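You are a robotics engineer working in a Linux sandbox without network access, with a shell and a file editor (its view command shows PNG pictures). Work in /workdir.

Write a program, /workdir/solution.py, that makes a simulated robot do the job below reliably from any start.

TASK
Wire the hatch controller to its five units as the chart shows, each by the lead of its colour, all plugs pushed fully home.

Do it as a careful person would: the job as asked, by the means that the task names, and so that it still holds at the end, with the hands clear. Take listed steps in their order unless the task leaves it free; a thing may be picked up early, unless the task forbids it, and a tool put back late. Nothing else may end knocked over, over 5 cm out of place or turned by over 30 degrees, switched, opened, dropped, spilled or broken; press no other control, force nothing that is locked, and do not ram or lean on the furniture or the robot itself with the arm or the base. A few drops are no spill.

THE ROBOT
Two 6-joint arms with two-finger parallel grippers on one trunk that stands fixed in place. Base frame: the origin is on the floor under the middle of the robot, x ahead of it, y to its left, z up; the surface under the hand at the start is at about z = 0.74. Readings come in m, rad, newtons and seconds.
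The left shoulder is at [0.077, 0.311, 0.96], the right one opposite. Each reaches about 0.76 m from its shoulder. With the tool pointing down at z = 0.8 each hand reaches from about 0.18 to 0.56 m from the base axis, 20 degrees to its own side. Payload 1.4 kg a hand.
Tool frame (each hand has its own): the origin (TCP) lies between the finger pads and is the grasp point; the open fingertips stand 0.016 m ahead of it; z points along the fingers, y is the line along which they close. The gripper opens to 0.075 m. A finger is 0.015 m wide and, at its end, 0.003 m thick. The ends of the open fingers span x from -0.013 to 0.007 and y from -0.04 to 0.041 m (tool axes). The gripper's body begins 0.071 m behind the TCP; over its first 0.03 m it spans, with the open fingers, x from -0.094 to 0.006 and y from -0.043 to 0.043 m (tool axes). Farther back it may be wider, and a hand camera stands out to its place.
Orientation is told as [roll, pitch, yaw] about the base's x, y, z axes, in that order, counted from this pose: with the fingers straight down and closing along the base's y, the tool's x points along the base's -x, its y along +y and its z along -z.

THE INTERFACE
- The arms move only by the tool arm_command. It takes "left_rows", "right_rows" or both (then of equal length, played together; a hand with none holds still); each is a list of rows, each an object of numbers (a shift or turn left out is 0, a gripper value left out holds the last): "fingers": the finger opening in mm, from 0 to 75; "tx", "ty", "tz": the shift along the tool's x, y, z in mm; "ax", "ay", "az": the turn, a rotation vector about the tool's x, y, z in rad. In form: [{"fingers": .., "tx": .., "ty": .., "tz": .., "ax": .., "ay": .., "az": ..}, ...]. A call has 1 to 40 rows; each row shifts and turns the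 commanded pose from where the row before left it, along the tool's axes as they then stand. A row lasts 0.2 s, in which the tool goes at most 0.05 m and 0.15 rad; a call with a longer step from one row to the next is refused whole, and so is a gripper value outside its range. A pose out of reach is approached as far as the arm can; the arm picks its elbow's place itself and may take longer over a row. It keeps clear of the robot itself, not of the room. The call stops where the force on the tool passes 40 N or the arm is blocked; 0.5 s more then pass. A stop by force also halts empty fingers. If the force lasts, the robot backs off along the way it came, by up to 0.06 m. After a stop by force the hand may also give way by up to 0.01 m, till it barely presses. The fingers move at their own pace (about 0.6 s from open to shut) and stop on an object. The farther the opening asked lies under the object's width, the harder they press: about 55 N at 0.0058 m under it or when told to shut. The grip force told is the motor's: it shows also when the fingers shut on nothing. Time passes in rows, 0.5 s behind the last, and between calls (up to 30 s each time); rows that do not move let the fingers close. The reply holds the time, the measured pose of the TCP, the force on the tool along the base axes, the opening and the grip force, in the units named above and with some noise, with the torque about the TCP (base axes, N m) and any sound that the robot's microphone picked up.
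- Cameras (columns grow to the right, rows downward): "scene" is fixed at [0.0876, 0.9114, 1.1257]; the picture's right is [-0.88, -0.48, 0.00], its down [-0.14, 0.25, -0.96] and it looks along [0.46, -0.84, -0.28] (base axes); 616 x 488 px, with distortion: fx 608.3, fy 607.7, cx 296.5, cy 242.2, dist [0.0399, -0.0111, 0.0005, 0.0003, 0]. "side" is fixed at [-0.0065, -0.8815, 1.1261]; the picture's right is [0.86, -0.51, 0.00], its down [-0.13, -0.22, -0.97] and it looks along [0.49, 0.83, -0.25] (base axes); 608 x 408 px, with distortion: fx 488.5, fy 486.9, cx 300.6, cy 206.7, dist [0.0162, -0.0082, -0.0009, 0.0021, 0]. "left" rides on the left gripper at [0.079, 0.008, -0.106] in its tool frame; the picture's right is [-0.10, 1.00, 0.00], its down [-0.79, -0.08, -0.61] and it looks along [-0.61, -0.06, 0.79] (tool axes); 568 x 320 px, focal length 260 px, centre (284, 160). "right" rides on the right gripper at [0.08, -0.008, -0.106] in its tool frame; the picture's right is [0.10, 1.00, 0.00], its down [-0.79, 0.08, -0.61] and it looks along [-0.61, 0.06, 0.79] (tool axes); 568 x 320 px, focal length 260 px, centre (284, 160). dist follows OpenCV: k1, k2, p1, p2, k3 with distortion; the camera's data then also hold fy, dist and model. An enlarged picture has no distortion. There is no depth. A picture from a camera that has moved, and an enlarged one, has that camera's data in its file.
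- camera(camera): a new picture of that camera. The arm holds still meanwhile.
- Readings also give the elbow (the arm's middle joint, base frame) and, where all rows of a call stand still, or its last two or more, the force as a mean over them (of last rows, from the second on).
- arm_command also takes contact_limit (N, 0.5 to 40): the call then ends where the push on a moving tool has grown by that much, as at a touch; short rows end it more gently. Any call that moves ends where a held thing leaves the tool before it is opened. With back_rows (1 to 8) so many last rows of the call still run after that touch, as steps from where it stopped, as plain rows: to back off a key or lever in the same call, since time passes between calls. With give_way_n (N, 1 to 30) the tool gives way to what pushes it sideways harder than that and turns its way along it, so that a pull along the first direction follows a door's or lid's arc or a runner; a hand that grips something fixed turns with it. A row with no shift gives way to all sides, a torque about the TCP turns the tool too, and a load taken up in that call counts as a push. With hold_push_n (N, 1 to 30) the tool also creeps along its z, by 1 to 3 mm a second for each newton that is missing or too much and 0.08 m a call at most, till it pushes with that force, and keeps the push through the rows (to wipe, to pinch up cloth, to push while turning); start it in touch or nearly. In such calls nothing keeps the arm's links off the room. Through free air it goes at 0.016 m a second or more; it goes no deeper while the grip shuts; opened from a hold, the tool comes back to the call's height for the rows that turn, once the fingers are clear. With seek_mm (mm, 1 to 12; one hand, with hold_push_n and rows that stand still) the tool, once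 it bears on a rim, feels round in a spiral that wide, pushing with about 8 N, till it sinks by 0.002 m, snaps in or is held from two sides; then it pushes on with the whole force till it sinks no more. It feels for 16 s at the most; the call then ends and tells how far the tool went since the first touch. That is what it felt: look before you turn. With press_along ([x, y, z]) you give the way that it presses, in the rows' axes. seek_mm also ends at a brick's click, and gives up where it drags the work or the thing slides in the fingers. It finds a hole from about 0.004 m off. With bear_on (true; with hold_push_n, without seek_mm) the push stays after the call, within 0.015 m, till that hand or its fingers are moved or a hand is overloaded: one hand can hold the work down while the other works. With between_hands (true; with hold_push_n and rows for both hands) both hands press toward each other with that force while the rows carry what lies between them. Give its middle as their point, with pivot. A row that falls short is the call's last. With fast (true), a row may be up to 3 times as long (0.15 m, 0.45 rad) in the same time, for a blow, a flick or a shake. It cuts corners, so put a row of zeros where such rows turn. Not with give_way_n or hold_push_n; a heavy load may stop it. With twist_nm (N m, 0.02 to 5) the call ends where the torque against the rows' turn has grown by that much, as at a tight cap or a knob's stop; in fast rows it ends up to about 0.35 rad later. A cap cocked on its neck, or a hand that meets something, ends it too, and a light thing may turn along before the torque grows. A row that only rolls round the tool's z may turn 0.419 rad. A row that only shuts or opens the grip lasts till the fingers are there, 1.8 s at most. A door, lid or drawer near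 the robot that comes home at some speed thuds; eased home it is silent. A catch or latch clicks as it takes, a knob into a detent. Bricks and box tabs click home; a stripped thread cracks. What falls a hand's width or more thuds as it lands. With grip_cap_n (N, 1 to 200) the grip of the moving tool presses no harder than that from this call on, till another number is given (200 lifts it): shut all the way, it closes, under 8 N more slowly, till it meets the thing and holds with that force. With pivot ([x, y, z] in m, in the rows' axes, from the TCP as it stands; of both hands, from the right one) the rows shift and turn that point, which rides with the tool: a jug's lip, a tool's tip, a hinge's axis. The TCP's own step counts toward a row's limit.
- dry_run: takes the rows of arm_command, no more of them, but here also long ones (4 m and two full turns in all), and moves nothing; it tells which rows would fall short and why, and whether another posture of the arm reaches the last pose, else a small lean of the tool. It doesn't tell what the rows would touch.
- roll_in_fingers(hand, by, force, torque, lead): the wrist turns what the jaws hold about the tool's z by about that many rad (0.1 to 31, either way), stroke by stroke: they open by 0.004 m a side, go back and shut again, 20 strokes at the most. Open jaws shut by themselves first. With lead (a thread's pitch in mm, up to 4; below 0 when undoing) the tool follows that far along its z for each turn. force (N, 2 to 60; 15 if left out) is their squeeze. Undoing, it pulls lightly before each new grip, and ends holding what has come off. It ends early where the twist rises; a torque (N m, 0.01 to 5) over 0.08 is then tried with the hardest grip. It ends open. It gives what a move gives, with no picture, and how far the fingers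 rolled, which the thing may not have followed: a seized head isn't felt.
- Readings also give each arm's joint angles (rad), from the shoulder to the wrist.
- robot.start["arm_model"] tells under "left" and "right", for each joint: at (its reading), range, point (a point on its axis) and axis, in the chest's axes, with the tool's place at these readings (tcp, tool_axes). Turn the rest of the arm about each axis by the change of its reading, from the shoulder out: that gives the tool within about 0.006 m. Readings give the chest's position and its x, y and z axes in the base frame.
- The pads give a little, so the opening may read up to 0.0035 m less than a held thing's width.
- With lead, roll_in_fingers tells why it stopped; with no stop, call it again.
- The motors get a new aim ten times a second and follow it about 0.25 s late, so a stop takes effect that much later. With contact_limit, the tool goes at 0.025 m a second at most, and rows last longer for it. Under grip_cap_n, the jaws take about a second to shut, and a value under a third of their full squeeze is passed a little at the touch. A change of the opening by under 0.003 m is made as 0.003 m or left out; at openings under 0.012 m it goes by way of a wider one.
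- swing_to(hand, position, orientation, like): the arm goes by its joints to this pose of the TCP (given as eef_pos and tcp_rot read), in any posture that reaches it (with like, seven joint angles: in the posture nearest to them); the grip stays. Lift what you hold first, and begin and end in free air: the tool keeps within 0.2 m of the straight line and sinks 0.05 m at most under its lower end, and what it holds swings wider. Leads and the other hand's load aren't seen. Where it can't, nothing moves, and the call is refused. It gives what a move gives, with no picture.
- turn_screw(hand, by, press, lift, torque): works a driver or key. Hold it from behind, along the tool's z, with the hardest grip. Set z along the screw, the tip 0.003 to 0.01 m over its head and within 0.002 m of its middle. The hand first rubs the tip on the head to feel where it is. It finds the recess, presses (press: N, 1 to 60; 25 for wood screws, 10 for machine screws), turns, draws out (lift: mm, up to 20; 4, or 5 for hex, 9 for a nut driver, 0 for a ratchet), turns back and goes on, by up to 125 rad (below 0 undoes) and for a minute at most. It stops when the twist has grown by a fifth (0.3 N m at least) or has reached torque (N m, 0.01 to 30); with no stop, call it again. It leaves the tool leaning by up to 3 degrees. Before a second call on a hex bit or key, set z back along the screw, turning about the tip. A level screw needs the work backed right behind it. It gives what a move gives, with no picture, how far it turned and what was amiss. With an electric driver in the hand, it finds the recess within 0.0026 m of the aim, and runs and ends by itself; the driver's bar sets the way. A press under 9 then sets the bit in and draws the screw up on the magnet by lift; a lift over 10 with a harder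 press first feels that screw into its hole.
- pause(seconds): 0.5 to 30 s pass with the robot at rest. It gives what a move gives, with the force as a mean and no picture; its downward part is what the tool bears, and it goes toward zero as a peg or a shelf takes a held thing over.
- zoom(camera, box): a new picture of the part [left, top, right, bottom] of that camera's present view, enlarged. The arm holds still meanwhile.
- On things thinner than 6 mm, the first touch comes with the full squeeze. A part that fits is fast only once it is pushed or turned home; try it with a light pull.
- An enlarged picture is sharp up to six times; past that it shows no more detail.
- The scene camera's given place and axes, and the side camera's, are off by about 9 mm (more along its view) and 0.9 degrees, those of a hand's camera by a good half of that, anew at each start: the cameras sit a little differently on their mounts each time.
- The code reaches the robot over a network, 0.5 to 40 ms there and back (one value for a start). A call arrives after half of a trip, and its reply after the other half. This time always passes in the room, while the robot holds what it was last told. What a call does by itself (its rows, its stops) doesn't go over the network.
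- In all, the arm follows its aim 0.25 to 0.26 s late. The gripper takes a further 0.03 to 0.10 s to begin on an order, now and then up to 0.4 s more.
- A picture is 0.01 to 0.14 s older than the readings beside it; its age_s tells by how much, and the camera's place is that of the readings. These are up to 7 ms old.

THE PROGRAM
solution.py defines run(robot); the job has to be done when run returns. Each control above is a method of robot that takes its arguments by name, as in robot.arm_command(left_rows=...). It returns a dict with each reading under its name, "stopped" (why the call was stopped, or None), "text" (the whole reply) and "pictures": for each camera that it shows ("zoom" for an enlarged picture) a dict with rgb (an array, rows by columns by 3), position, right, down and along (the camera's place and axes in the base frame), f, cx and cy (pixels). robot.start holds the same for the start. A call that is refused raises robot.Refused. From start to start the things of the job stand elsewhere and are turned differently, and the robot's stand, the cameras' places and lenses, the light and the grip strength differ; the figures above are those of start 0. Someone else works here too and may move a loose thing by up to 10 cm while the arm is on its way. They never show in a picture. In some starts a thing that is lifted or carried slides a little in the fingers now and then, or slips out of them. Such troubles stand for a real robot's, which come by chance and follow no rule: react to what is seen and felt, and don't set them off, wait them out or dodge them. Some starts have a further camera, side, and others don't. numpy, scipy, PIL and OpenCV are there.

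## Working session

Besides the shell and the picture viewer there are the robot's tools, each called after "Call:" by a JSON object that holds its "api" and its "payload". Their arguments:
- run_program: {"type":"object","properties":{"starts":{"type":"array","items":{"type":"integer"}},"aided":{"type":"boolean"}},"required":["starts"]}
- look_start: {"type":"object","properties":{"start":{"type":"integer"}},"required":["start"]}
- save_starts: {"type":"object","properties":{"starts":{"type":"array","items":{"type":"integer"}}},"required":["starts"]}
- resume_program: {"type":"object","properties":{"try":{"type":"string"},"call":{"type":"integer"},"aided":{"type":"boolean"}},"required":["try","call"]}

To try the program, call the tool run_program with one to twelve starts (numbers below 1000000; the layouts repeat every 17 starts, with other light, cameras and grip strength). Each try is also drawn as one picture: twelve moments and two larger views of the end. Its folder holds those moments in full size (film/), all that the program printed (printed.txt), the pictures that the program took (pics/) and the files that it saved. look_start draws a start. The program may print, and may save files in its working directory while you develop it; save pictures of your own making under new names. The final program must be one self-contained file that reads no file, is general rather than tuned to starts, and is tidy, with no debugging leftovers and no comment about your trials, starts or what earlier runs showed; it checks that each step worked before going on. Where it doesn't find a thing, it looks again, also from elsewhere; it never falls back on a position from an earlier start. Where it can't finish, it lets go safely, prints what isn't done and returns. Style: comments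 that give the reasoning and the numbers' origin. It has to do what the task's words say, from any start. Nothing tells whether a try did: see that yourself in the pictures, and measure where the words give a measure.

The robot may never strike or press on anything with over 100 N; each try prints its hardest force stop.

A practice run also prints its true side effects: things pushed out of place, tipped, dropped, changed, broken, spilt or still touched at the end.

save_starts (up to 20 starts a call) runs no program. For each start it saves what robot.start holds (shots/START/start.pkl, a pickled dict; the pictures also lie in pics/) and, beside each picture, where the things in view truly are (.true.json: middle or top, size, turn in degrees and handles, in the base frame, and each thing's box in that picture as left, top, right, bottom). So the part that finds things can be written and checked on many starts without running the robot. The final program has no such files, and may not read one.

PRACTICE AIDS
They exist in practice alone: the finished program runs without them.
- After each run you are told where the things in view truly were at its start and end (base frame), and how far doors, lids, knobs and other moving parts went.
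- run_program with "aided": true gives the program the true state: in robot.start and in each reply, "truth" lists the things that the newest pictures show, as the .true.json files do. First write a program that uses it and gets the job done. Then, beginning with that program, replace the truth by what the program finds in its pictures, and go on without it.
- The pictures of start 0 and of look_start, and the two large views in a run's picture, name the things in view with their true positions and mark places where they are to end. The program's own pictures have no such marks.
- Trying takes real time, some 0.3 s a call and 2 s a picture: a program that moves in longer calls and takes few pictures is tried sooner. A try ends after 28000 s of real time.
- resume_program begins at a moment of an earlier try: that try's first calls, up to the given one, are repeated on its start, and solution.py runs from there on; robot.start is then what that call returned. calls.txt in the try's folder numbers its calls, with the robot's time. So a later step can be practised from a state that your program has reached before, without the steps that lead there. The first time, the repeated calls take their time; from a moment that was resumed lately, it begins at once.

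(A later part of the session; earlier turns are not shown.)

```bash
cd /workdir; cat parts/00_head.py parts/10_geometry.py parts/50_arm.py
```

```text
"""Wire the hatch controller to its five units."""
from collections import namedtuple
from functools import cached_property
from itertools import product

import numpy as np
import cv2
from scipy.spatial.transform import Rotation

MM = 0.001
DEG = np.pi / 180
SIDES = ("left", "right")
UP = np.array([0.0, 0.0, 1.0])


class Hindered(Exception):
    """A step didn't work out. The job then clears the hands, looks again and tries anew."""


# ---------------------------------------------------------------- geometry
# Poses are 4x4 matrices. Lengths are in metres unless a comment says mm.

FINGERS_DOWN = np.diag([-1.0, 1.0, -1.0])   # tool axes at roll = pitch = yaw = 0


def norm(v):
    return np.linalg.norm(v, axis=-1)


def wrap(angle):
    return (angle + np.pi) % (2 * np.pi) - np.pi


def skew(v):
    """Matrices K with K @ w == cross(v, w), for one vector or many."""
    v = np.asarray(v, float)
    k = np.zeros(v.shape[:-1] + (3, 3))
    k[..., 2, 1], k[..., 0, 2], k[..., 1, 0] = v[..., 0], v[..., 1], v[..., 2]
    return k - np.swapaxes(k, -1, -2)


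def turn(vector):
    """Rotation matrix of a rotation vector."""
    angle = float(np.sqrt(np.dot(vector, vector)))
    if angle < 1e-12:
        return np.eye(3)
    k = skew(np.asarray(vector) / angle)
    return np.eye(3) + np.sin(angle) * k + (1 - np.cos(angle)) * k @ k


def turn_vector(matrix):
    return Rotation.from_matrix(matrix).as_rotvec()


def pose(position=(0, 0, 0), axes=np.eye(3)):
    t = np.eye(4)
    t[:3, :3], t[:3, 3] = axes, position
    return t


def level_pose(position, yaw):
    return pose(position, turn(yaw * UP))


def inverse(t):
    return pose(-t[:3, :3].T @ t[:3, 3], t[:3, :3].T)


def carry(t, points):
    """Points given in frame t, told in the frame that t is given in."""
    return np.asarray(points) @ t[:3, :3].T + t[:3, 3]


def raised(t, height):
    return pose(height * UP) @ t


def heading(t):
    return np.arctan2(t[1, 0], t[0, 0])


def unrolled(t):
    """The pose turned about its x axis till its y axis is level."""
    return t @ pose(axes=turn((-np.arctan2(t[2, 1], t[2, 2]), 0, 0)))


class Chain:
    """Kinematics of one arm, from the arm_model of the start readings."""

    JOINTS = [0, 1, 3, 4, 5, 6]   # the third of the seven readings is a locked joint
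    STRAIGHT = np.array([0, 0, 90, 0, 90, 0]) * DEG   # the upper arm upright, forearm and fingers ahead

    def __init__(self, start, side):
        model = start["arm_model"][side]
        chest = pose(start["chest position"], np.transpose(start["chest axes"]))
        self.home = np.array(model["at"])[self.JOINTS]
        self.low, self.high = np.array(model["range"])[self.JOINTS].T
        self.points = carry(chest, model["point"])[self.JOINTS]
        axes = np.array(model["axis"])[self.JOINTS] @ chest[:3, :3].T
        self.axes = axes / norm(axes)[:, None]
        self.skews = skew(self.axes)
        tool_axes = turn(turn_vector(np.transpose(model["tool_axes"])))
        self.tool = chest @ pose(model["tcp"], tool_axes)

    def links(self, q):
        """Tool pose, and a point on and the direction of each joint axis."""
        by = (q - self.home)[:, None, None]
        turns = np.eye(3) + np.sin(by) * self.skews + (1 - np.cos(by)) * self.skews @ self.skews
        axes, shift = np.eye(3), np.zeros(3)
        points, directions = np.empty((6, 3)), np.empty((6, 3))
        for i in range(6):
            points[i], directions[i] = axes @ self.points[i] + shift, axes @ self.axes[i]
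            axes = axes @ turns[i]
            shift = points[i] - axes @ self.points[i]
        return pose(shift, axes) @ self.tool, points, directions

    def forward(self, q):
        return self.links(q)[0]

    def postures(self, tools):
        """Angles, elbow up, for many tool poses at once, and the length of arm that each leaves unused.

        The base turns the arm's plane, three joints pitch in that plane, then the hand yaws and rolls.
        """
        straight, (base, shoulder, elbow, wrist, knuckle, _), axes = self.links(self.STRAIGHT)
        centre = np.r_[knuckle[0], wrist[1:]]   # where the last two axes cross
        upper, fore, hand = norm(np.diff([shoulder, elbow, wrist, centre], axis=0))
        moves = tools @ inverse(straight)
        target = (moves @ np.r_[centre, 1])[..., :3] - base
        bearing = np.arctan2(target[..., 1], target[..., 0])
        level = (moves[..., 0, :] + 1j * moves[..., 1, :]) * np.exp(-1j * bearing)[..., None]
        pitch = np.arctan2(-moves[..., 2, 0], level.real[..., 0])
        yaw = np.arcsin(np.clip(level.imag[..., 0], -1, 1))
        roll = np.arctan2(-level.imag[..., 2], level.imag[..., 1])
        out = norm(target[..., :2]) - (shoulder - base)[0] - hand * np.cos(pitch)
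        up = target[..., 2] - (shoulder - base)[2] + hand * np.sin(pitch)
        span = np.hypot(out, up)
        at_shoulder, at_wrist = (np.arccos(np.clip((span ** 2 + way * (upper ** 2 - fore ** 2)) / (2 * span * limb), -1, 1))
                                 for way, limb in ((1, upper), (-1, fore)))
        lean, bend = np.arctan2(out, up) - at_shoulder, at_shoulder + at_wrist + np.arcsin((wrist - elbow)[2] / fore)
        angles = (bearing * axes[0, 2], lean, bend, np.pi / 2 + pitch - lean - bend,
                  np.pi / 2 + yaw * axes[4, 2], roll * axes[5, 0])
        return np.stack(angles, axis=-1), upper + fore - span

    def solve(self, target, q, limits=(-np.inf, np.inf)):
        """Damped Newton steps from q; gives the angles and how far they miss (m)."""
        lever = 0.3   # weighs a turn as the shift that it gives at a forearm's length
        for _ in range(40):
            tool, points, axes = self.links(q)
            miss = np.r_[target[:3, 3] - tool[:3, 3],
                         lever * turn_vector(target[:3, :3] @ tool[:3, :3].T)]
            if norm(miss) < 1e-5:
                break
            jac = np.vstack([np.cross(axes, tool[:3, 3] - points).T, lever * axes.T])
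            step = np.linalg.solve(jac.T @ jac + 1e-4 * np.eye(6), jac.T @ miss)
            moved = np.clip(q + step * min(1.0, 0.5 / np.abs(step).max()), *limits)
            if norm(moved - q) < 1e-5:
                break
            q = moved
        return q, float(norm(miss))


class Shot:
    """One picture of a hand camera, whole or enlarged."""

    def __init__(self, picture):
        self.rgb = np.asarray(picture["rgb"])
        self.grey = self.rgb.astype(np.float32).mean(axis=2)
        self.f = float(picture["f"])
        # cx, cy count from the picture's corner, array indices from the first pixel's middle.
        self.centre = np.array([picture["cx"], picture["cy"]], float) - 0.5
        self.size = np.array(self.rgb.shape[1::-1])

    def pixels(self, seen):
        """Pixels of points given in the camera's frame."""
        return self.centre + self.f * seen[..., :2] / np.maximum(seen[..., 2:], 1e-3)

    def slopes(self, pixels):
        return (np.asarray(pixels) - self.centre) / self.f

    def rays(self, pixels):
        slopes = self.slopes(pixels)
        rays = np.concatenate([slopes, np.ones_like(slopes[..., :1])], axis=-1)
        return rays / norm(rays)[..., None]

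    def shows(self, pixels, margin=2):
        return np.all((pixels >= margin) & (pixels <= self.size - 1 - margin), axis=-1)


def sample(image, pixels):
    """Bilinear samples of an image on a 2-D array of pixel places."""
    return cv2.remap(image, np.asarray(pixels, np.float32), None, cv2.INTER_LINEAR,
                     borderMode=cv2.BORDER_REPLICATE)


def blur(image, sigma):
    return cv2.GaussianBlur(image, (0, 0), max(float(sigma), 0.3))


def disc(diameter):
    size = 2 * max(int(round((diameter - 1) / 2)), 0) + 1
    return cv2.getStructuringElement(cv2.MORPH_ELLIPSE, (size, size))


def peak_shift(before, at, after):
    """Where the parabola through three samples has its top, counted from the middle one."""
    return 0.5 * (before - after) / np.minimum(before - 2 * at + after, -1e-9)


# ---------------------------------------------------------------- moving an arm

# A joint rests this far (rad) short of its aim, held by friction; measured by slow reversals.
FRICTION = np.array([4.5, 12, 11, 9, 7, 7]) * 1e-3
# The joints that gravity doesn't load have backlash: the link trails the motor's reading by this.
BACKLASH = np.array([0.14, 0, 0, 0, 0.06, 0]) * DEG
STIFFNESS = np.array([80.0, 80, 80, 10, 10, 10])   # of the joints' control, N m per rad
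# Longest step of a row (m). FAST leaves room under the limit of 0.05 for taking up the friction.
LONGEST, FAST, STEADY, SLOW = 0.046, 0.036, 0.02, 0.005
TURN_LEVER = 0.33   # m of step that count as 1 rad of turn: the ratio of a row's two limits
MOST_ROWS = 40
# The robot refuses to bring a hand into its stand, a block out to these x, |y| and z, or this near
# to its own upper arm. Both were mapped with dry runs, and hold about 10 mm to spare.
STAND, ELBOW_ROOM = np.array([0.175, 0.46, 0.86]), 60 * MM
OPEN_HAND = hand_points(75 * MM)


def tool_pose(position, yaw, tilt):
    """The tool with its fingers swung by tilt from straight down toward the heading yaw."""
    return pose(position, turn(yaw * UP) @ turn((0, -tilt, 0)) @ FINGERS_DOWN)


def tool_yaw(tool):
    return np.arctan2(-tool[..., 0, 1], tool[..., 1, 1])


def distance(start, goal):
    step = inverse(start) @ goal
    return max(norm(step[:3, 3]), TURN_LEVER * norm(turn_vector(step[:3, :3])))


def progress(rows):
    """The share of a move that is done after each row; it starts and ends softly."""
    pace = np.ones(max(int(rows + 2.6), 3))
    pace[[0, -2, -1]] = 0.6, 0.6, 0.2
    return np.cumsum(pace) / pace.sum()


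class Arm:
    """One arm. Poses and angles are true ones; q holds the joints' readings and aim their last command."""

    def __init__(self, robot, table, side, adrift):
        self.robot, self.table, self.cal, self.side = robot, table, table.cal, side
        self.chain = self.cal.chains[side]
        self.outward = np.sign(self.chain.points[0, 1])
        self.frame = Shot(robot.start["pictures"][side])
        self.adrift = adrift      # the sides whose command the robot has changed; shared by both arms
        self.lag = np.zeros(6)    # where the links stand in their backlash
        self.play = np.zeros(6)   # what the last look at the panel found beyond that
        self.sag = np.zeros(6)    # the middle of the friction band, learnt as the arm moves
        self.heard = ""
        self.shutting = False     # whether the fingers were last told to shut
        self.read(robot.start)
        self.aim = self.q.copy()

    def read(self, reply):
        # The pose is told with more digits than the joint angles, so it refines them.
        axes = Rotation.from_euler("xyz", reply[self.side + "_tcp_rot"]).as_matrix() @ FINGERS_DOWN
        rounded = np.array(reply[self.side + "_joint angles"])[Chain.JOINTS]
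        self.q = self.chain.solve(pose(reply[self.side + "_eef_pos"], axes), rounded)[0]
        self.opening = reply[self.side + "_gripper_width"]
        self.heard += str(reply.get("heard", ""))

    @property
    def angles(self):
        return self.q + self.lag + self.play + self.cal.joint_errors(self.side, self.q)

    @property
    def tool(self):
        return self.chain.forward(self.angles)

    @property
    def camera(self):
        return self.tool @ self.cal.mount(self.side)

    @property
    def offsets(self):
        return self.cal.arm_values(self.side)[:6]

    def limits(self, spare):
        return self.chain.low + self.offsets + spare, self.chain.high + self.offsets - spare

    def slack(self, tools):
        """For many poses at once, what is left to the nearest joint limit (rad); 0.1 m of reach count as 1 rad."""
        angles, unused = self.chain.postures(tools)
        low, high = self.limits(0)
        camera = tools[..., :3, :3] @ CAMERA_CORNERS.T + tools[..., :3, 3:]
        # The robot minds its stand by its own readings, which may be 25 mm off; reach has the last word.
        off_stand = (np.abs(camera) - STAND[:, None]).max(axis=-2).min(axis=-1) + 25 * MM
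        off_table = camera[..., 2, :].min(axis=-1) - self.cal.table + 8 * MM
        return np.minimum(np.minimum(angles - low, high - angles).min(axis=-1),
                          np.min([unused, off_stand, off_table], axis=0) / 0.1)

    def roll(self, tool):
        """How far the hand is rolled from the arm's plane, anticlockwise as seen from the wrist."""
        return self.chain.postures(tool)[0][5] * self.outward

    def room_to_robot(self, angles):
        tool, pivots, _ = self.chain.links(angles - self.offsets)
        points = carry(tool, OPEN_HAND)
        limb = np.vstack([np.linspace(pivots[0] - 0.1 * UP, pivots[1], 6), np.linspace(pivots[1], pivots[2], 10)])
        return min((np.abs(points) - STAND).max(axis=1).min(), norm(points[:, None] - limb).min() - ELBOW_ROOM)

    def reach(self, tool, spare=0.06):
        """The angles for a tool pose, with spare rad to the end of every joint's range; or None."""
        if self.slack(tool) < spare:
            return None
        angles = self.chain.solve(tool, self.chain.postures(tool)[0])[0]
        return angles if self.room_to_robot(angles) > (spare - 0.1) * 0.1 else None

    def clearance(self, tools, opening):
        points = hand_points(opening)
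        return self.table.clearance(np.array([carry(tool, points) for tool in tools])).min()

    def plan(self, goals, step):
        """Angles, row by row, through the goals: the TCP goes straight and the joints turn it evenly."""
        path = [self.angles]
        for goal in goals:
            first, last = path[-1], self.reach(goal)
            if last is None:
                raise Hindered("a pose is out of reach")
            start = self.chain.forward(first)
            for share in progress(max(distance(start, goal), 0.2 * np.abs(last - first).max()) / step):
                angles = first + share * (last - first)
                tool = self.chain.forward(angles)
                tool[:3, 3] = start[:3, 3] + share * (goal - start)[:3, 3]
                path.append(self.chain.solve(tool, angles, self.limits(0.05))[0])

    def aims_along(self, path):
        """Aims that lead each joint by its friction, on the side to which it is going."""
        lead, band, aims = self.aim - self.sag - self.q - self.lag, FRICTION + BACKLASH, []
        for before, angles in zip(path, path[1:]):
            lead = np.clip(lead + 3 * (angles - before), np.minimum(lead, -band), np.maximum(lead, band))
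            lead = np.where(np.abs(angles - before) > 0.005, np.clip(lead, -band, band), lead)
            aims.append(angles - self.cal.joint_errors(self.side, angles) - self.play + self.sag + lead)
        return aims

    def within_rows(self, aims):
        """The aims, with more put between those that lie farther apart than a row can go."""
        spaced = []
        for before, after in zip([self.aim, *aims], aims):
            count = int(distance(self.chain.forward(before), self.chain.forward(after)) / LONGEST) + 1
            spaced += list(np.linspace(before, after, count + 1)[1:])
        return spaced

    def anchor(self):
        """After a stop the commanded pose is unknown; a swing to where the tool is makes it known again."""
        if self.side not in self.adrift:
            return
        self.adrift.remove(self.side)
        self.read(self.robot.pause(seconds=0.5))
        self.aim, tool = self.q.copy(), self.chain.forward(self.q)
        turned = Rotation.from_matrix(tool[:3, :3] @ FINGERS_DOWN).as_euler("xyz")
        try:
            self.read(self.robot.swing_to(hand=self.side, position=tool[:3, 3].tolist(), orientation=turned.tolist()))
        except self.robot.Refused:
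            pass   # then the measured pose is the best guess of the command

    def send(self, aims, fingers=None):
        """Rows count from the last commanded pose, so any aims can be told as rows."""
        self.anchor()
        aims = self.within_rows(aims)
        for first in range(0, len(aims), MOST_ROWS):
            part = np.array([self.aim, *aims[first:first + MOST_ROWS]])
            tools, rows = [self.chain.forward(aim) for aim in part], []
            for before, after in zip(tools, tools[1:]):
                step = inverse(before) @ after
                values = np.r_[step[:3, 3] / MM, turn_vector(step[:3, :3])].tolist()
                rows.append(dict(zip(("tx", "ty", "tz", "ax", "ay", "az"), values)))
            if fingers is not None:
                rows[0]["fingers"], self.shutting = fingers / MM, fingers == 0
            try:
                reply = self.robot.arm_command(**{self.side + "_rows": rows})
            except self.robot.Refused as refusal:
                raise Hindered(f"the robot refuses a move: {refusal}") from refusal
            motor, self.aim = self.q, part[-1]
            self.read(reply)
            # Replay the motors' way through friction and backlash, to know where the links now are.
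            for aim in part - self.sag:
                moved = np.clip(motor, aim - FRICTION, aim + FRICTION)
                moved = np.where(np.abs(moved - self.q) > 2 * FRICTION, moved, motor)
                self.lag, motor = np.clip(self.lag - (moved - motor), -BACKLASH, BACKLASH), moved
            self.lag = np.clip(self.lag - (self.q - motor), -BACKLASH, BACKLASH)
            if reply["stopped"] or "out of reach" in reply["text"]:
                self.adrift.update(SIDES)
                raise Hindered(reply["stopped"] or "the arm fell short")

    def follow(self, path, fingers=None, touching=False):
        self.send(self.aims_along(path), fingers)
        if not touching:
            last = path[-1] - path[-4]
            off = self.aim - self.q - np.sign(last) * FRICTION - self.sag
            self.sag += np.where(np.abs(last) > FRICTION, 0.4 * np.clip(off, -FRICTION, FRICTION), 0)

    def move(self, *goals, step=FAST, fingers=None, touching=False):
        self.anchor()
        self.follow(self.plan(goals, step), fingers, touching)

    def travel(self, *goals, step=FAST, fingers=None):
        """As move, but by way of the lowest height at which the hand clears the obstacles."""
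        self.anchor()
        start, opening = self.tool, max(self.opening, fingers or 0)
        room = min(12 * MM, self.clearance([start, goals[-1]], opening) - 3 * MM)
        own_room = min(self.room_to_robot(self.angles), 0) - 5 * MM
        for height in self.cal.table + np.array([0, 0.09, 0.13, 0.18]):
            way = [raised(tool, max(height - tool[2, 3], 0)) for tool in (start, *goals)]
            path = self.plan(way[int(start[2, 3] >= height):] + [goals[-1]] * int(goals[-1][2, 3] < height), step)
            if (self.clearance(map(self.chain.forward, path), opening) > room
                    and min(map(self.room_to_robot, path)) > own_room):
                return self.follow(path, fingers)
        raise Hindered("there is no free way")

    def set_fingers(self, opening):
        self.anchor()
        self.send([self.aim], opening)

    def relax(self):
        """Aim at where the arm is, so that it presses on nothing."""
        self.anchor()
        self.send([self.q + self.sag])

    def strained(self, goal, point, force):
        """The aim at which the joints hold the tool at goal while it pushes with a force at a point."""
        angles = self.chain.solve(goal, self.angles)[0]
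        _, pivots, axes = self.chain.links(angles)
        return angles - self.angles + self.q + self.sag + np.cross(axes, point - pivots) @ force / STIFFNESS

    def look(self, whole=True):
        look = Look(self.side, self.q + self.lag, self.opening)
        look.play = self.play.copy()
        if whole:
            look.shots.append(Shot(self.robot.camera(camera=self.side)["pictures"][self.side]))
        return look

    def crop(self, look, middle, times):
        """Add an enlarged picture round a pixel of the whole one to a look."""
        size = self.frame.size / times
        corner = np.clip(middle - size / 2, 0, self.frame.size - size)
        reply = self.robot.zoom(camera=self.side, box=np.r_[corner, corner + size].tolist())
        look.shots.append(Shot(reply["pictures"]["zoom"]))
        return look.shots[-1]

    def enlarge(self, look, point, times):
        return self.crop(look, self.frame.pixels(carry(inverse(self.cal.camera(look)), point)), times)

    def look_at_panel(self):
        """A look with the nearest socket in view enlarged."""
        look = self.look()
        sockets = np.array([self.cal.socket(name)[:3, 3] for name in SOCKETS])
        sockets = sockets[self.frame.shows(self.frame.pixels(carry(inverse(self.camera), sockets)), 10)]
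        if len(sockets):
            self.enlarge(look, sockets[norm(sockets - self.tool[:3, 3]).argmin()], 2.2)
        return look

    def learn(self, look):
        """Take a look of the unloaded arm into the calibration; tells how many marks held."""
        count = self.cal.add(look) or self.cal.add(look, 15.0)
        self.play, look.shots = look.play.copy(), []
        return count

    def measure_fingertips(self):
        """Tie the camera to the fingers. It needs a plain ground behind them; tells whether it held."""
        mount, points, rays = self.cal.mount(self.side), [], []
        for opening in (60 * MM, 32 * MM):   # wide enough not to take one finger for the other
            self.set_fingers(opening)
            for way in (-1, 1):
                points.append(FINGERTIP * (1, way, 1) + (0, way * self.opening / 2, 0))
                shot = self.enlarge(self.look(False), carry(self.tool, points[-1] - (5 * MM, 0, 5 * MM)), 5)
                rays.append(find_fingertip(shot, mount, points[-1]))
                if rays[-1] is None:
                    return False
        # Four rays fix the camera's three shifts with room to spare, so a false tip shows as a misfit.
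        found = np.array(points), np.array(rays), np.full(4, 0.2 * MM / norm(mount[:3, 3]))
        miss, by_point = ray_residuals(mount, *found, 1e3)
        jac = by_point.reshape(-1, 3)
        if np.abs(miss - jac @ np.linalg.lstsq(jac, miss, rcond=None)[0]).max() > 3:
            return False
        self.cal.fingertips[self.side] = found
        self.cal.fit((30, 5, 2))
        return True
```

```bash
cd /workdir; cat parts/60_grip.py parts/70_plugging.py
```

```text
# ---------------------------------------------------------------- taking up and laying down a plug

PAD = np.array([1.0, 0, 12.5]) * MM   # where a fingertip that is down on the table meets a grip's side
# The fingers lean toward the nose by tilt, or toward the cable if backward, and meet the grip back
# from its face. They may come askew, to swing the camera clear of a box; the plug turns as they shut.
Hold = namedtuple("Hold", "backward tilt back skew")
SKEWS = np.array([0, 12, -12, 24, -24, 36, -36, 48, -48]) * DEG
# To plug in, the fingers must lean and keep back far enough to pass under the boxes' upper edges.
PLUGGING_HOLDS = [[Hold(False, tilt * DEG, back * MM, skew) for back in (16, 19, 22, 14) for tilt in (35, 39, 31)]
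                  for skew in SKEWS]
MOVING_HOLDS = [[Hold(backward, tilt * DEG, back * MM, skew) for back in (14, 19, 9, 23, 5)]
                for skew in SKEWS for tilt in (10, 0, 20, 28, -12, 35, 41, -24) for backward in (False, True)]
HOVER = 50 * MM     # over a plug, from where the hand camera sees it between the fingers
LEEWAY = 5 * MM     # between each open finger and the grip
FOOTING = 10 * MM   # beside a grip: the leeway, a fingertip's 3 mm, and 2 mm by which the hand may miss
GAPS = np.arange(1, 40, 2) * MM   # beside a grip, where cables are looked for
CARRY = 60 * MM     # over the table: above the plugs that are home, yet no height to fall from
SPARE = 0.12        # rad that a plan keeps to the joints' limits, for what a closer look will change


def holding(plug, hold, shut=True):
    """The tool's pose in the plug's frame; the fingers end 0.5 mm over the plug's underside."""
    tool = tool_pose((0, 0, 0), np.pi * hold.backward + (0 if shut else hold.skew), hold.tilt)
    lowest = carry(tool, np.array([(6, 0, 17), (-1, 0, 17)]) * MM)[:, 2].min()
    return pose((-hold.back, 0, 0.5 * MM - plug.height / 2) - np.r_[carry(tool, PAD)[:2], lowest]) @ tool


def opening_for(plug, hold):
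    return plug.width + 2 * LEEWAY + (plug.grip + 8 * MM) * abs(np.sin(hold.skew))


def cables_beside(table, plug, place, back):
    """On a grip's left and right, for each of the GAPS, the share of a fingertip's room that other leads seem to fill.

    It goes by the last close look: along the plug, that shows the gaps well but not the heights.
    """
    points = [[[(x * MM - back, way * (plug.width / 2 + gap), z * MM - plug.height / 2)
                for x in range(-6, 7, 3) for z in (2, 6, 10)] for gap in GAPS] for way in (1, -1)]
    return cables(table.views[-1:], carry(place, points), plug).mean(axis=-1)


def first_possible(arm, tools, opening, spare):
    """The index of the first of the tool poses that the arm can come down to from straight above, or None."""
    for i in np.flatnonzero(np.minimum(arm.slack(tools), arm.slack(raised(tools, CARRY))) > spare):
        way = [raised(tools[i], height) for height in np.linspace(0, CARRY, 5)]
        if (all(arm.reach(tool, spare) is not None for tool in (way[0], way[-1]))
                and arm.clearance(way, opening) > 40 * MM * spare):
            return i
    return None


def choose_hold(arm, plug, place, holds, spare=SPARE):
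    tools = place @ np.array([holding(plug, hold, False) for hold in holds])
    first = first_possible(arm, tools, opening_for(plug, holds[0]), spare)
    return None if first is None else holds[first]


def look_closely(arm, plug, expected):
    """Where a plug lies, by the camera of the hand over it. Its roll is left out: the fingers undo that."""
    table, look, spot = arm.table, arm.look_at_panel(), carry(expected, plug.middle)
    arm.learn(look)
    view = table.view(look, arm.enlarge(look, spot, 3))
    place, share, count = fit_plug(plug, expected, view, LYING, (5, 3, 2, 1, 0.6))
    trace("close", plug.colour, round(share, 2), count, six(inverse(expected) @ place), view=view, plug=plug, place=place)
    if share < 0.85 or count < 50:
        spots = [spot] + [other for other in thick_spots(view, plug) if 8 * MM < norm(other - spot) < 35 * MM]
        fits = [(place, share)] * (share > 0.55 and count > 50) + [recognise(view, plug, other, LYING) for other in spots]
        place, _ = max(fits, key=lambda fit: fit[1])
    table.views.append(view)
    if place is None:
        table.sightings.clear()
        table.phantoms.append(spot)
        raise Hindered(f"the {plug.colour} plug isn't where it seemed to be")
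    table.sightings = {plug.colour: place}
    return unrolled(place)


def come_down(arm, goal, place):
    """Lower the open fingers round the grip of the plug at a place; tells whether they got there.

    A joint that sticks leaves the hand some millimetres off. Then it comes down anew, aiming off the other way.
    """
    aim, allowed = goal, np.array([3, 2.5, 2]) * MM
    for attempts_left in (2, 1, 0):
        arm.move(aim, step=SLOW, touching=True)
        error = (arm.tool - goal)[:3, 3]
        trace("down", error @ place[:3, :3] / MM)
        worst = np.max(np.abs(error @ place[:3, :3]) / allowed)
        if worst < 1 or worst > 3 or not attempts_left:   # over 3, a finger stands on something
            return worst < 1.7
        aim = pose(-0.25 * error) @ aim   # going up and down frees the joint, which mends the rest
        arm.move(raised(aim, HOVER / 4), step=SLOW)


def push_off_cables(arm, plug, place, hold):
    """Push a plug away from another lead that runs along it; gives its new pose, or None if it wasn't moved.

    Fingers that shut there would pinch that lead too, unnoticed, and then tear it from its sockets.
    """
    covered = cables_beside(arm.table, plug, place, hold.back) > 0.3
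    left, right = np.where(covered, GAPS, GAPS[-1]).min(axis=1)
    aside = (left - right) / 2
    moved = place @ pose((0, aside, 0))
    trace("gaps", left / MM, right / MM)
    if (min(left, right) > FOOTING or abs(aside) < 4 * MM or arm.table.across(moved[:3, 3])[0] > TABLE_EDGE - 40 * MM
            or not choose_hold(arm, plug, moved, [hold], 0.08)):
        return None
    # 7 mm over the table, an open finger clears the thickest cable and still meets the flattest grip.
    stroke = aside + np.sign(aside) * (arm.opening - plug.width) / 2
    start, end = (raised(place @ pose((0, y, 0)) @ holding(plug, hold, False), 6.5 * MM) for y in (0, stroke))
    arm.move(start, end, step=SLOW, touching=True)
    arm.table.sightings.clear()
    return moved


def shut_on(arm, plug, place, hold):
    """Come down and grip; gives the plug's pose in the tool's frame, or None with the fingers open again."""
    goal, opening = place @ holding(plug, hold, False), arm.opening
    if come_down(arm, goal, place):
        arm.table.sightings.clear()
        arm.relax()
        arm.set_fingers(0)
        trace("width", (arm.opening - plug.width) / MM)
        if has_grip(arm, plug):
            held = inverse(holding(plug, hold))   # the fingers have centred the plug and turned it their way
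            held[[0, 2], 3] += (inverse(arm.tool) @ goal)[[0, 2], 3]
            return held
        arm.set_fingers(opening)
    return None


def take(arm, plug, place, holds):
    """Shut the fingers on a plug's grip, where the least cable is; gives its pose in the tool's frame."""
    hold = choose_hold(arm, plug, place, holds) or holds[0]
    arm.travel(raised(place @ holding(plug, hold, False), HOVER), fingers=opening_for(plug, hold))
    for may_push in (True, True, True, False, False):
        first = look_closely(arm, plug, place)
        cable = {h.back: cables_beside(arm.table, plug, first, h.back)[:, GAPS < FOOTING].mean() for h in holds}
        hold = choose_hold(arm, plug, first, sorted(holds, key=lambda h: round(cable[h.back], 1)), 0.08)
        if hold is None:
            break
        trace("hold", show(hold), {round(b / MM): round(float(c), 2) for b, c in sorted(cable.items())})
        relative = holding(plug, hold, False)
        arm.travel(raised(first @ relative, HOVER / 2), step=STEADY)
        place = look_closely(arm, plug, first)
        if norm((first - place)[:3, 3]) < LEEWAY:   # else one of the looks erred, or the plug has been moved
            if may_push and (moved := push_off_cables(arm, plug, place, hold)) is not None:
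                place = moved
            elif (held := shut_on(arm, plug, place, hold)) is not None:
                return held
            else:
                holds = [other for other in holds if other.back != hold.back]
        arm.move(raised(place @ relative, HOVER), step=STEADY)
    raise Hindered(f"the fingers get no clean hold of the {plug.colour} plug")


def has_grip(arm, plug):
    """The pads give by up to 3.5 mm; a cable alone reads 5 mm at most, one beside the grip 3 mm more than it."""
    return any(-3.5 * MM < arm.opening - size < 0.8 * MM for size in (plug.width, plug.height))


def held_on_its_side(arm, plug):
    """Whether the fingers, whose pads mostly give 1 mm, span a flat plug's height rather than its width."""
    return not plug.round and arm.opening + MM < (plug.width + plug.height) / 2


def lift(arm):
    if arm.tool[2, 3] < arm.cal.table + CARRY - 5 * MM:
        arm.move(raised(arm.tool, arm.cal.table + CARRY - arm.tool[2, 3]), step=STEADY)


def bring(arm, plug, held, goal):
    """Carry the held plug to over a goal."""
    lift(arm)
    arm.travel(raised(goal, arm.cal.table + CARRY - goal[2, 3]) @ inverse(held), step=0.028)
    if not has_grip(arm, plug):
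        raise Hindered(f"the {plug.colour} plug has slipped out")


def lay_down(arm, plug, held, goal):
    bring(arm, plug, held, goal)
    arm.learn(arm.look_at_panel())
    tool, opening = goal @ inverse(held), arm.opening + 2 * LEEWAY
    lowest = min(goal[2, 3] - plug.height / 2, carry(tool, hand_points(opening))[:, 2].min())
    tool = raised(tool, arm.cal.table + MM - lowest)
    arm.move(raised(tool, 10 * MM), tool, step=STEADY, touching=True)
    arm.set_fingers(opening)
    if abs(goal[2, 1]) > 0.5:   # a plug that is tipped out lies on the lower finger till that is drawn away
        arm.move(pose(30 * MM * goal[:3, 2]) @ tool)


# A cable droops from about 80 mm behind a held plug's face, and is taut at 0.4 m from there to the
# other plug. Held 0.34 m high, it leaves that plug's weight on the table, so that it doesn't swing,
# yet draws it along only 0.21 m behind and tail up, so that it climbs over other cables.
DROOP, TOW_HEIGHT, TRAIL = 80 * MM, 0.34, 0.21
TOW_LANE = 0.19   # before the fronts: outside the finished leads


def aloft(arm, held, point, roll):
    """The tool pose that holds the cable as near to a point as it can, pitched as little as the wrist needs."""
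    base = arm.chain.points[0]
    radius = norm((point - base)[:2])
    for nudge, pitch in product(sorted(np.arange(-0.2, 0.21, 0.02), key=abs), np.arange(0, 91, 6) * DEG):
        target = position = point + (point - base) * (1, 1, 0) * nudge / radius
        for _ in range(4):
            tool = (level_pose(position, np.arctan2(*(position - base)[1::-1]))
                    @ pose(axes=turn((0, -pitch, 0))) @ tool_pose((0, 0, 0), roll, 0))
            position = position + target - carry(tool @ held, (-DROOP, 0, 0))
        if norm((tool[:3, 3] - base)[:2]) > 0.17 and arm.reach(tool, SPARE) is not None:
            return tool
    raise Hindered("the arm can't hold the lead high enough")


def tow(arm, held, mate, goal):
    """Draw the held plug's mate round the end of the row and along its front, to a lead's length from the goal."""
    table = arm.table
    (depth, _), (right, goal_right) = table.across([mate[:3, 3], goal[:3, 3]])
    way = np.sign(right)
    first_roll, last_roll = arm.roll(arm.tool), arm.roll(goal @ inverse(held))
    wide, lane_roll = way * (ROW_END + TRAIL), np.clip(last_roll, -1.3, 1.3)
    corners = [(*table.across(arm.tool[:3, 3]), TOW_HEIGHT - 0.05, first_roll)]
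    if abs(right) < ROW_END + 60 * MM:
        corners.append((depth + 0.04, wide, TOW_HEIGHT, first_roll))
    corners.append((TABLE_EDGE, wide, TOW_HEIGHT, lane_roll))
    lane = np.linspace(wide, goal_right + way * (0.38 - TRAIL), 5)[1:]
    corners += [(TOW_LANE, along, TOW_HEIGHT, lane_roll) for along in lane]
    # It comes down over the lane, so that the slack falls away from the row.
    corners.append((TOW_LANE, goal_right + way * 0.06, 0.14, last_roll))
    lift(arm)
    arm.travel(*[aloft(arm, held, table.spot(*corner), roll) for *corner, roll in corners], step=0.028)


# ---------------------------------------------------------------- plugging in

# Doubt of a held plug's pose: the fingers fix its side position, yaw and roll, but it can slide and pitch.
HELD = (1.5 * MM, 0.5 * MM, 0.8 * MM, 0.6 * DEG, 3.5 * DEG, 1.2 * DEG)
# Doubt of the pose of a plug in a socket: only its depth is open.
SEATED = (5 * MM, 0.3 * MM, 0.2 * MM, 0.6 * DEG, 0.6 * DEG, 0.6 * DEG)
# Pushes (N): one that only seats the nose, one that drives it some way in if it has found the hole,
# and those that send it home. Push fits need up to 24 N; the arm stops at a reading of 40 N.
TOUCH, PROBE, HOME_PUSHES = 5, 13, (24, 28, 32)
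HOME = 0.9 * MM   # three times the error of a plug's depth as it is seen; the latch takes within about 1 mm


def measure_held(arm, plug, held):
    """The plug's pose in the tool's frame, by sight. It may have slid or pitched between the pads."""
    look, expected, pad = arm.look(False), arm.tool @ held, carry(inverse(held), PAD)
    shot = arm.enlarge(look, carry(expected, plug.middle), 4)
    view = View(shot, arm.camera, np.zeros(shot.grey.shape, np.uint8), arm.cal.table)
    slides = [pose(pad + (along * MM, 0, down * MM), turn((0, pitch * DEG, 0))) @ pose(-pad)
              for pitch, along, down in product((0, -16, 16), (0, -5, 5), (0, -3))]
    fits = [fit_plug(plug, expected @ slide, view, HELD, edge_test=any_contrast) for slide in slides]
    slid, contrast, _ = max(fits, key=lambda fit: fit[1])
    place, share, count = fit_plug(plug, expected, view, HELD)
    other = fit_plug(plug, slid, view, HELD, (1, 0.6))
    if contrast > 1.1 * fits[0][1] and other[1] > 1.1 * share:   # either test alone is misled by the fingers' shadow
        place, share, count = other
    trace("held", plug.colour, six(inverse(expected) @ place), round(share, 2), count, arm.opening / MM, view=view, plug=plug, place=place, tool=arm.tool, held=held, opening=arm.opening)
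    return inverse(arm.tool) @ place


def nose_offset(arm, plug, held, name):
    """Where the tip of the held plug is in the socket's frame, by sight of the panel."""
    look = arm.look_at_panel()
    if not arm.cal.place(look):
        raise Hindered(f"the surroundings of {name} are not to be seen")
    return carry(inverse(arm.cal.socket(name)) @ arm.cal.tool(look) @ held, (plug.nose, 0, 0))


def push(arm, name, force, advance):
    """Push along the socket's axis, following the plug by advance, and ease off.

    The joints are springs, so a force is commanded as the aims that it would take.
    """
    socket, start = arm.cal.socket(name), arm.tool
    rising = np.linspace(0, 1, 7)[1:]
    course = [(share, TOUCH + (force - TOUCH) * share) for share in rising] + [(1, force)] * 3
    course += [(1, force + (TOUCH - force) * share) for share in rising[1::2]]
    try:
        arm.send([arm.strained(pose(socket[:3, 0] * advance * share) @ start, socket[:3, 3], socket[:3, 0] * load)
                  for share, load in course])
    except Hindered:   # a hard push on a plug that is home can count as blocked; what follows checks on it
        arm.anchor()


def enter(arm, plug, held, name):
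    """Bring the nose into the hole; gives the plug's pose in the hand and how deep the nose is."""
    def facing(gap):
        return arm.cal.socket(name) @ pose((-plug.nose - gap, *(offset - drift))) @ inverse(held)

    offset, drift = np.zeros((2, 2))
    arm.move(facing(30 * MM), step=STEADY)
    # The holes take a nose from about 1 mm off, and the arm comes in within 0.7 mm on average. So if
    # the nose meets the front, the same aim is tried again before its neighbours.
    for offset in np.array([(0, 0)] * 3 + [(0, 1.5), (0, -1.5), (1.2, 0), (-1.2, 0), (0, 3)]) * MM:
        arm.learn(arm.look_at_panel())
        held = measure_held(arm, plug, held)
        if arm.clearance([facing(-plug.nose)], arm.opening) < 0:
            raise Hindered(f"the {plug.colour} plug has slid too far in the fingers")
        # A slow, steady approach keeps every joint sliding; small corrections would stick and jump.
        arm.move(facing(12 * MM), step=SLOW)
        arm.learn(arm.look_at_panel())
        arm.move(facing(3 * MM), step=SLOW)
        before = nose_offset(arm, plug, held, name)
        arm.move(facing(-5 * MM), step=SLOW, touching=True)
        socket = arm.cal.socket(name)
        arm.send([arm.strained(arm.tool, socket[:3, 3], socket[:3, 0] * TOUCH)])
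        touched = nose_offset(arm, plug, held, name)
        push(arm, name, PROBE, 2 * MM)
        probed = nose_offset(arm, plug, held, name)
        trace("enter", name, (offset - drift) / MM, before / MM, touched / MM, probed / MM, arm.heard)
        gone_in = probed[0] > 4.5 * MM or probed[0] > max(touched[0] + 1.3 * MM, 1.5 * MM)
        if gone_in and norm(probed[1:]) < 4.5 * MM:   # farther off, the plug has only given way in the fingers
            return held, probed[0]
        drift += 0.35 * (before[1:] - offset)
        arm.move(pose(-10 * MM * socket[:3, 0]) @ arm.tool, facing(24 * MM), step=0.01)
    raise Hindered(f"the {plug.colour} plug doesn't go into {name}")


def standing_out(arm, look, plug, name):
    """How far the plug in a socket stands out from home, at its worse edge; infinite if none is seen there."""
    socket = arm.cal.socket(name)
    middle = carry(socket, plug.middle)
    shot = arm.enlarge(look, middle, min(norm(arm.camera[:3, 3] - middle) / 0.04, 6))
    view = arm.table.view(look, shot, blocks=[])
    place, share, count = fit_plug(plug, socket, view, SEATED, (5, 3, 2, 1, 0.6))
    trace("seated", name, six(inverse(socket) @ place), round(share, 2), count, view=view, plug=plug, place=place)
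    edges = carry(inverse(socket) @ place, [(0, way * plug.width / 2, 0) for way in (-1, 1)])
    shade = 1.2 * MM * (plug.colour == "white")   # before a light box, a white plug's shaded end is lost
    return -edges[:, 0].min() - shade if share > 0.35 and count > 30 else np.inf


def latched(arm):
    return arm.heard.rfind("snap") > arm.heard.rfind("pop")


def push_home(arm, plug, held, name, depth):
    """Push a plug whose nose is so deep in its socket ever harder, till it snaps; gives the depth reached."""
    for force in HOME_PUSHES:
        if not latched(arm):
            push(arm, name, force, max(plug.nose - depth, 0))
            depth = plug.nose if latched(arm) else nose_offset(arm, plug, held, name)[0]
            trace("push" if latched(arm) else "NOSNAP", force, (depth - plug.nose) / MM, arm.heard)
    arm.relax()
    return depth


def let_go(arm, plug, name):
    """Leave a plug in its socket and look at it from above; gives how far it stands out."""
    arm.set_fingers(plug.width + 2 * LEEWAY)
    arm.move(pose((-3 * MM, 0, HOVER)) @ arm.tool, step=STEADY)
    look = arm.look_at_panel()
    arm.learn(look)
    short = standing_out(arm, look, plug, name)
    if short == np.inf and not latched(arm):
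        arm.table.home.discard(name)
        raise Hindered(f"the {plug.colour} plug hasn't stayed in {name}")
    arm.table.home.add(name)
    return short


def reseat(arm, plug, name, short):
    """Take a plug that stands out of its socket anew, which frees it of the hand's strain, and push again."""
    trace("RESEAT", name, short / MM)
    place, hold = arm.cal.socket(name) @ pose((-short, 0, 0)), PLUGGING_HOLDS[0][0]
    arm.travel(raised(place @ holding(plug, hold), HOVER), fingers=opening_for(plug, hold))
    arm.move(raised(arm.tool, -HOVER / 2), step=STEADY)
    arm.learn(arm.look_at_panel())
    arm.heard = ""
    held = shut_on(arm, plug, place, hold)
    if held is not None:
        push_home(arm, plug, held, name, plug.nose - short)
    let_go(arm, plug, name)


def plug_in(arm, plug, held, name):
    """Push the held plug home, let go of it and see that it stays."""
    bring(arm, plug, held, arm.cal.socket(name) @ pose((-plug.nose - 30 * MM, 0, 0)))
    arm.heard = ""
    held, depth = enter(arm, plug, held, name)
    if push_home(arm, plug, held, name, depth) < plug.nose - 2.5 * MM:   # let go, it would fall out
        raise Hindered(f"the {plug.colour} plug sticks in {name}")
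    short = let_go(arm, plug, name)
    if not latched(arm) or 2 * HOME < short < np.inf:   # the snap is surer than the sight
        reseat(arm, plug, name, short)
```

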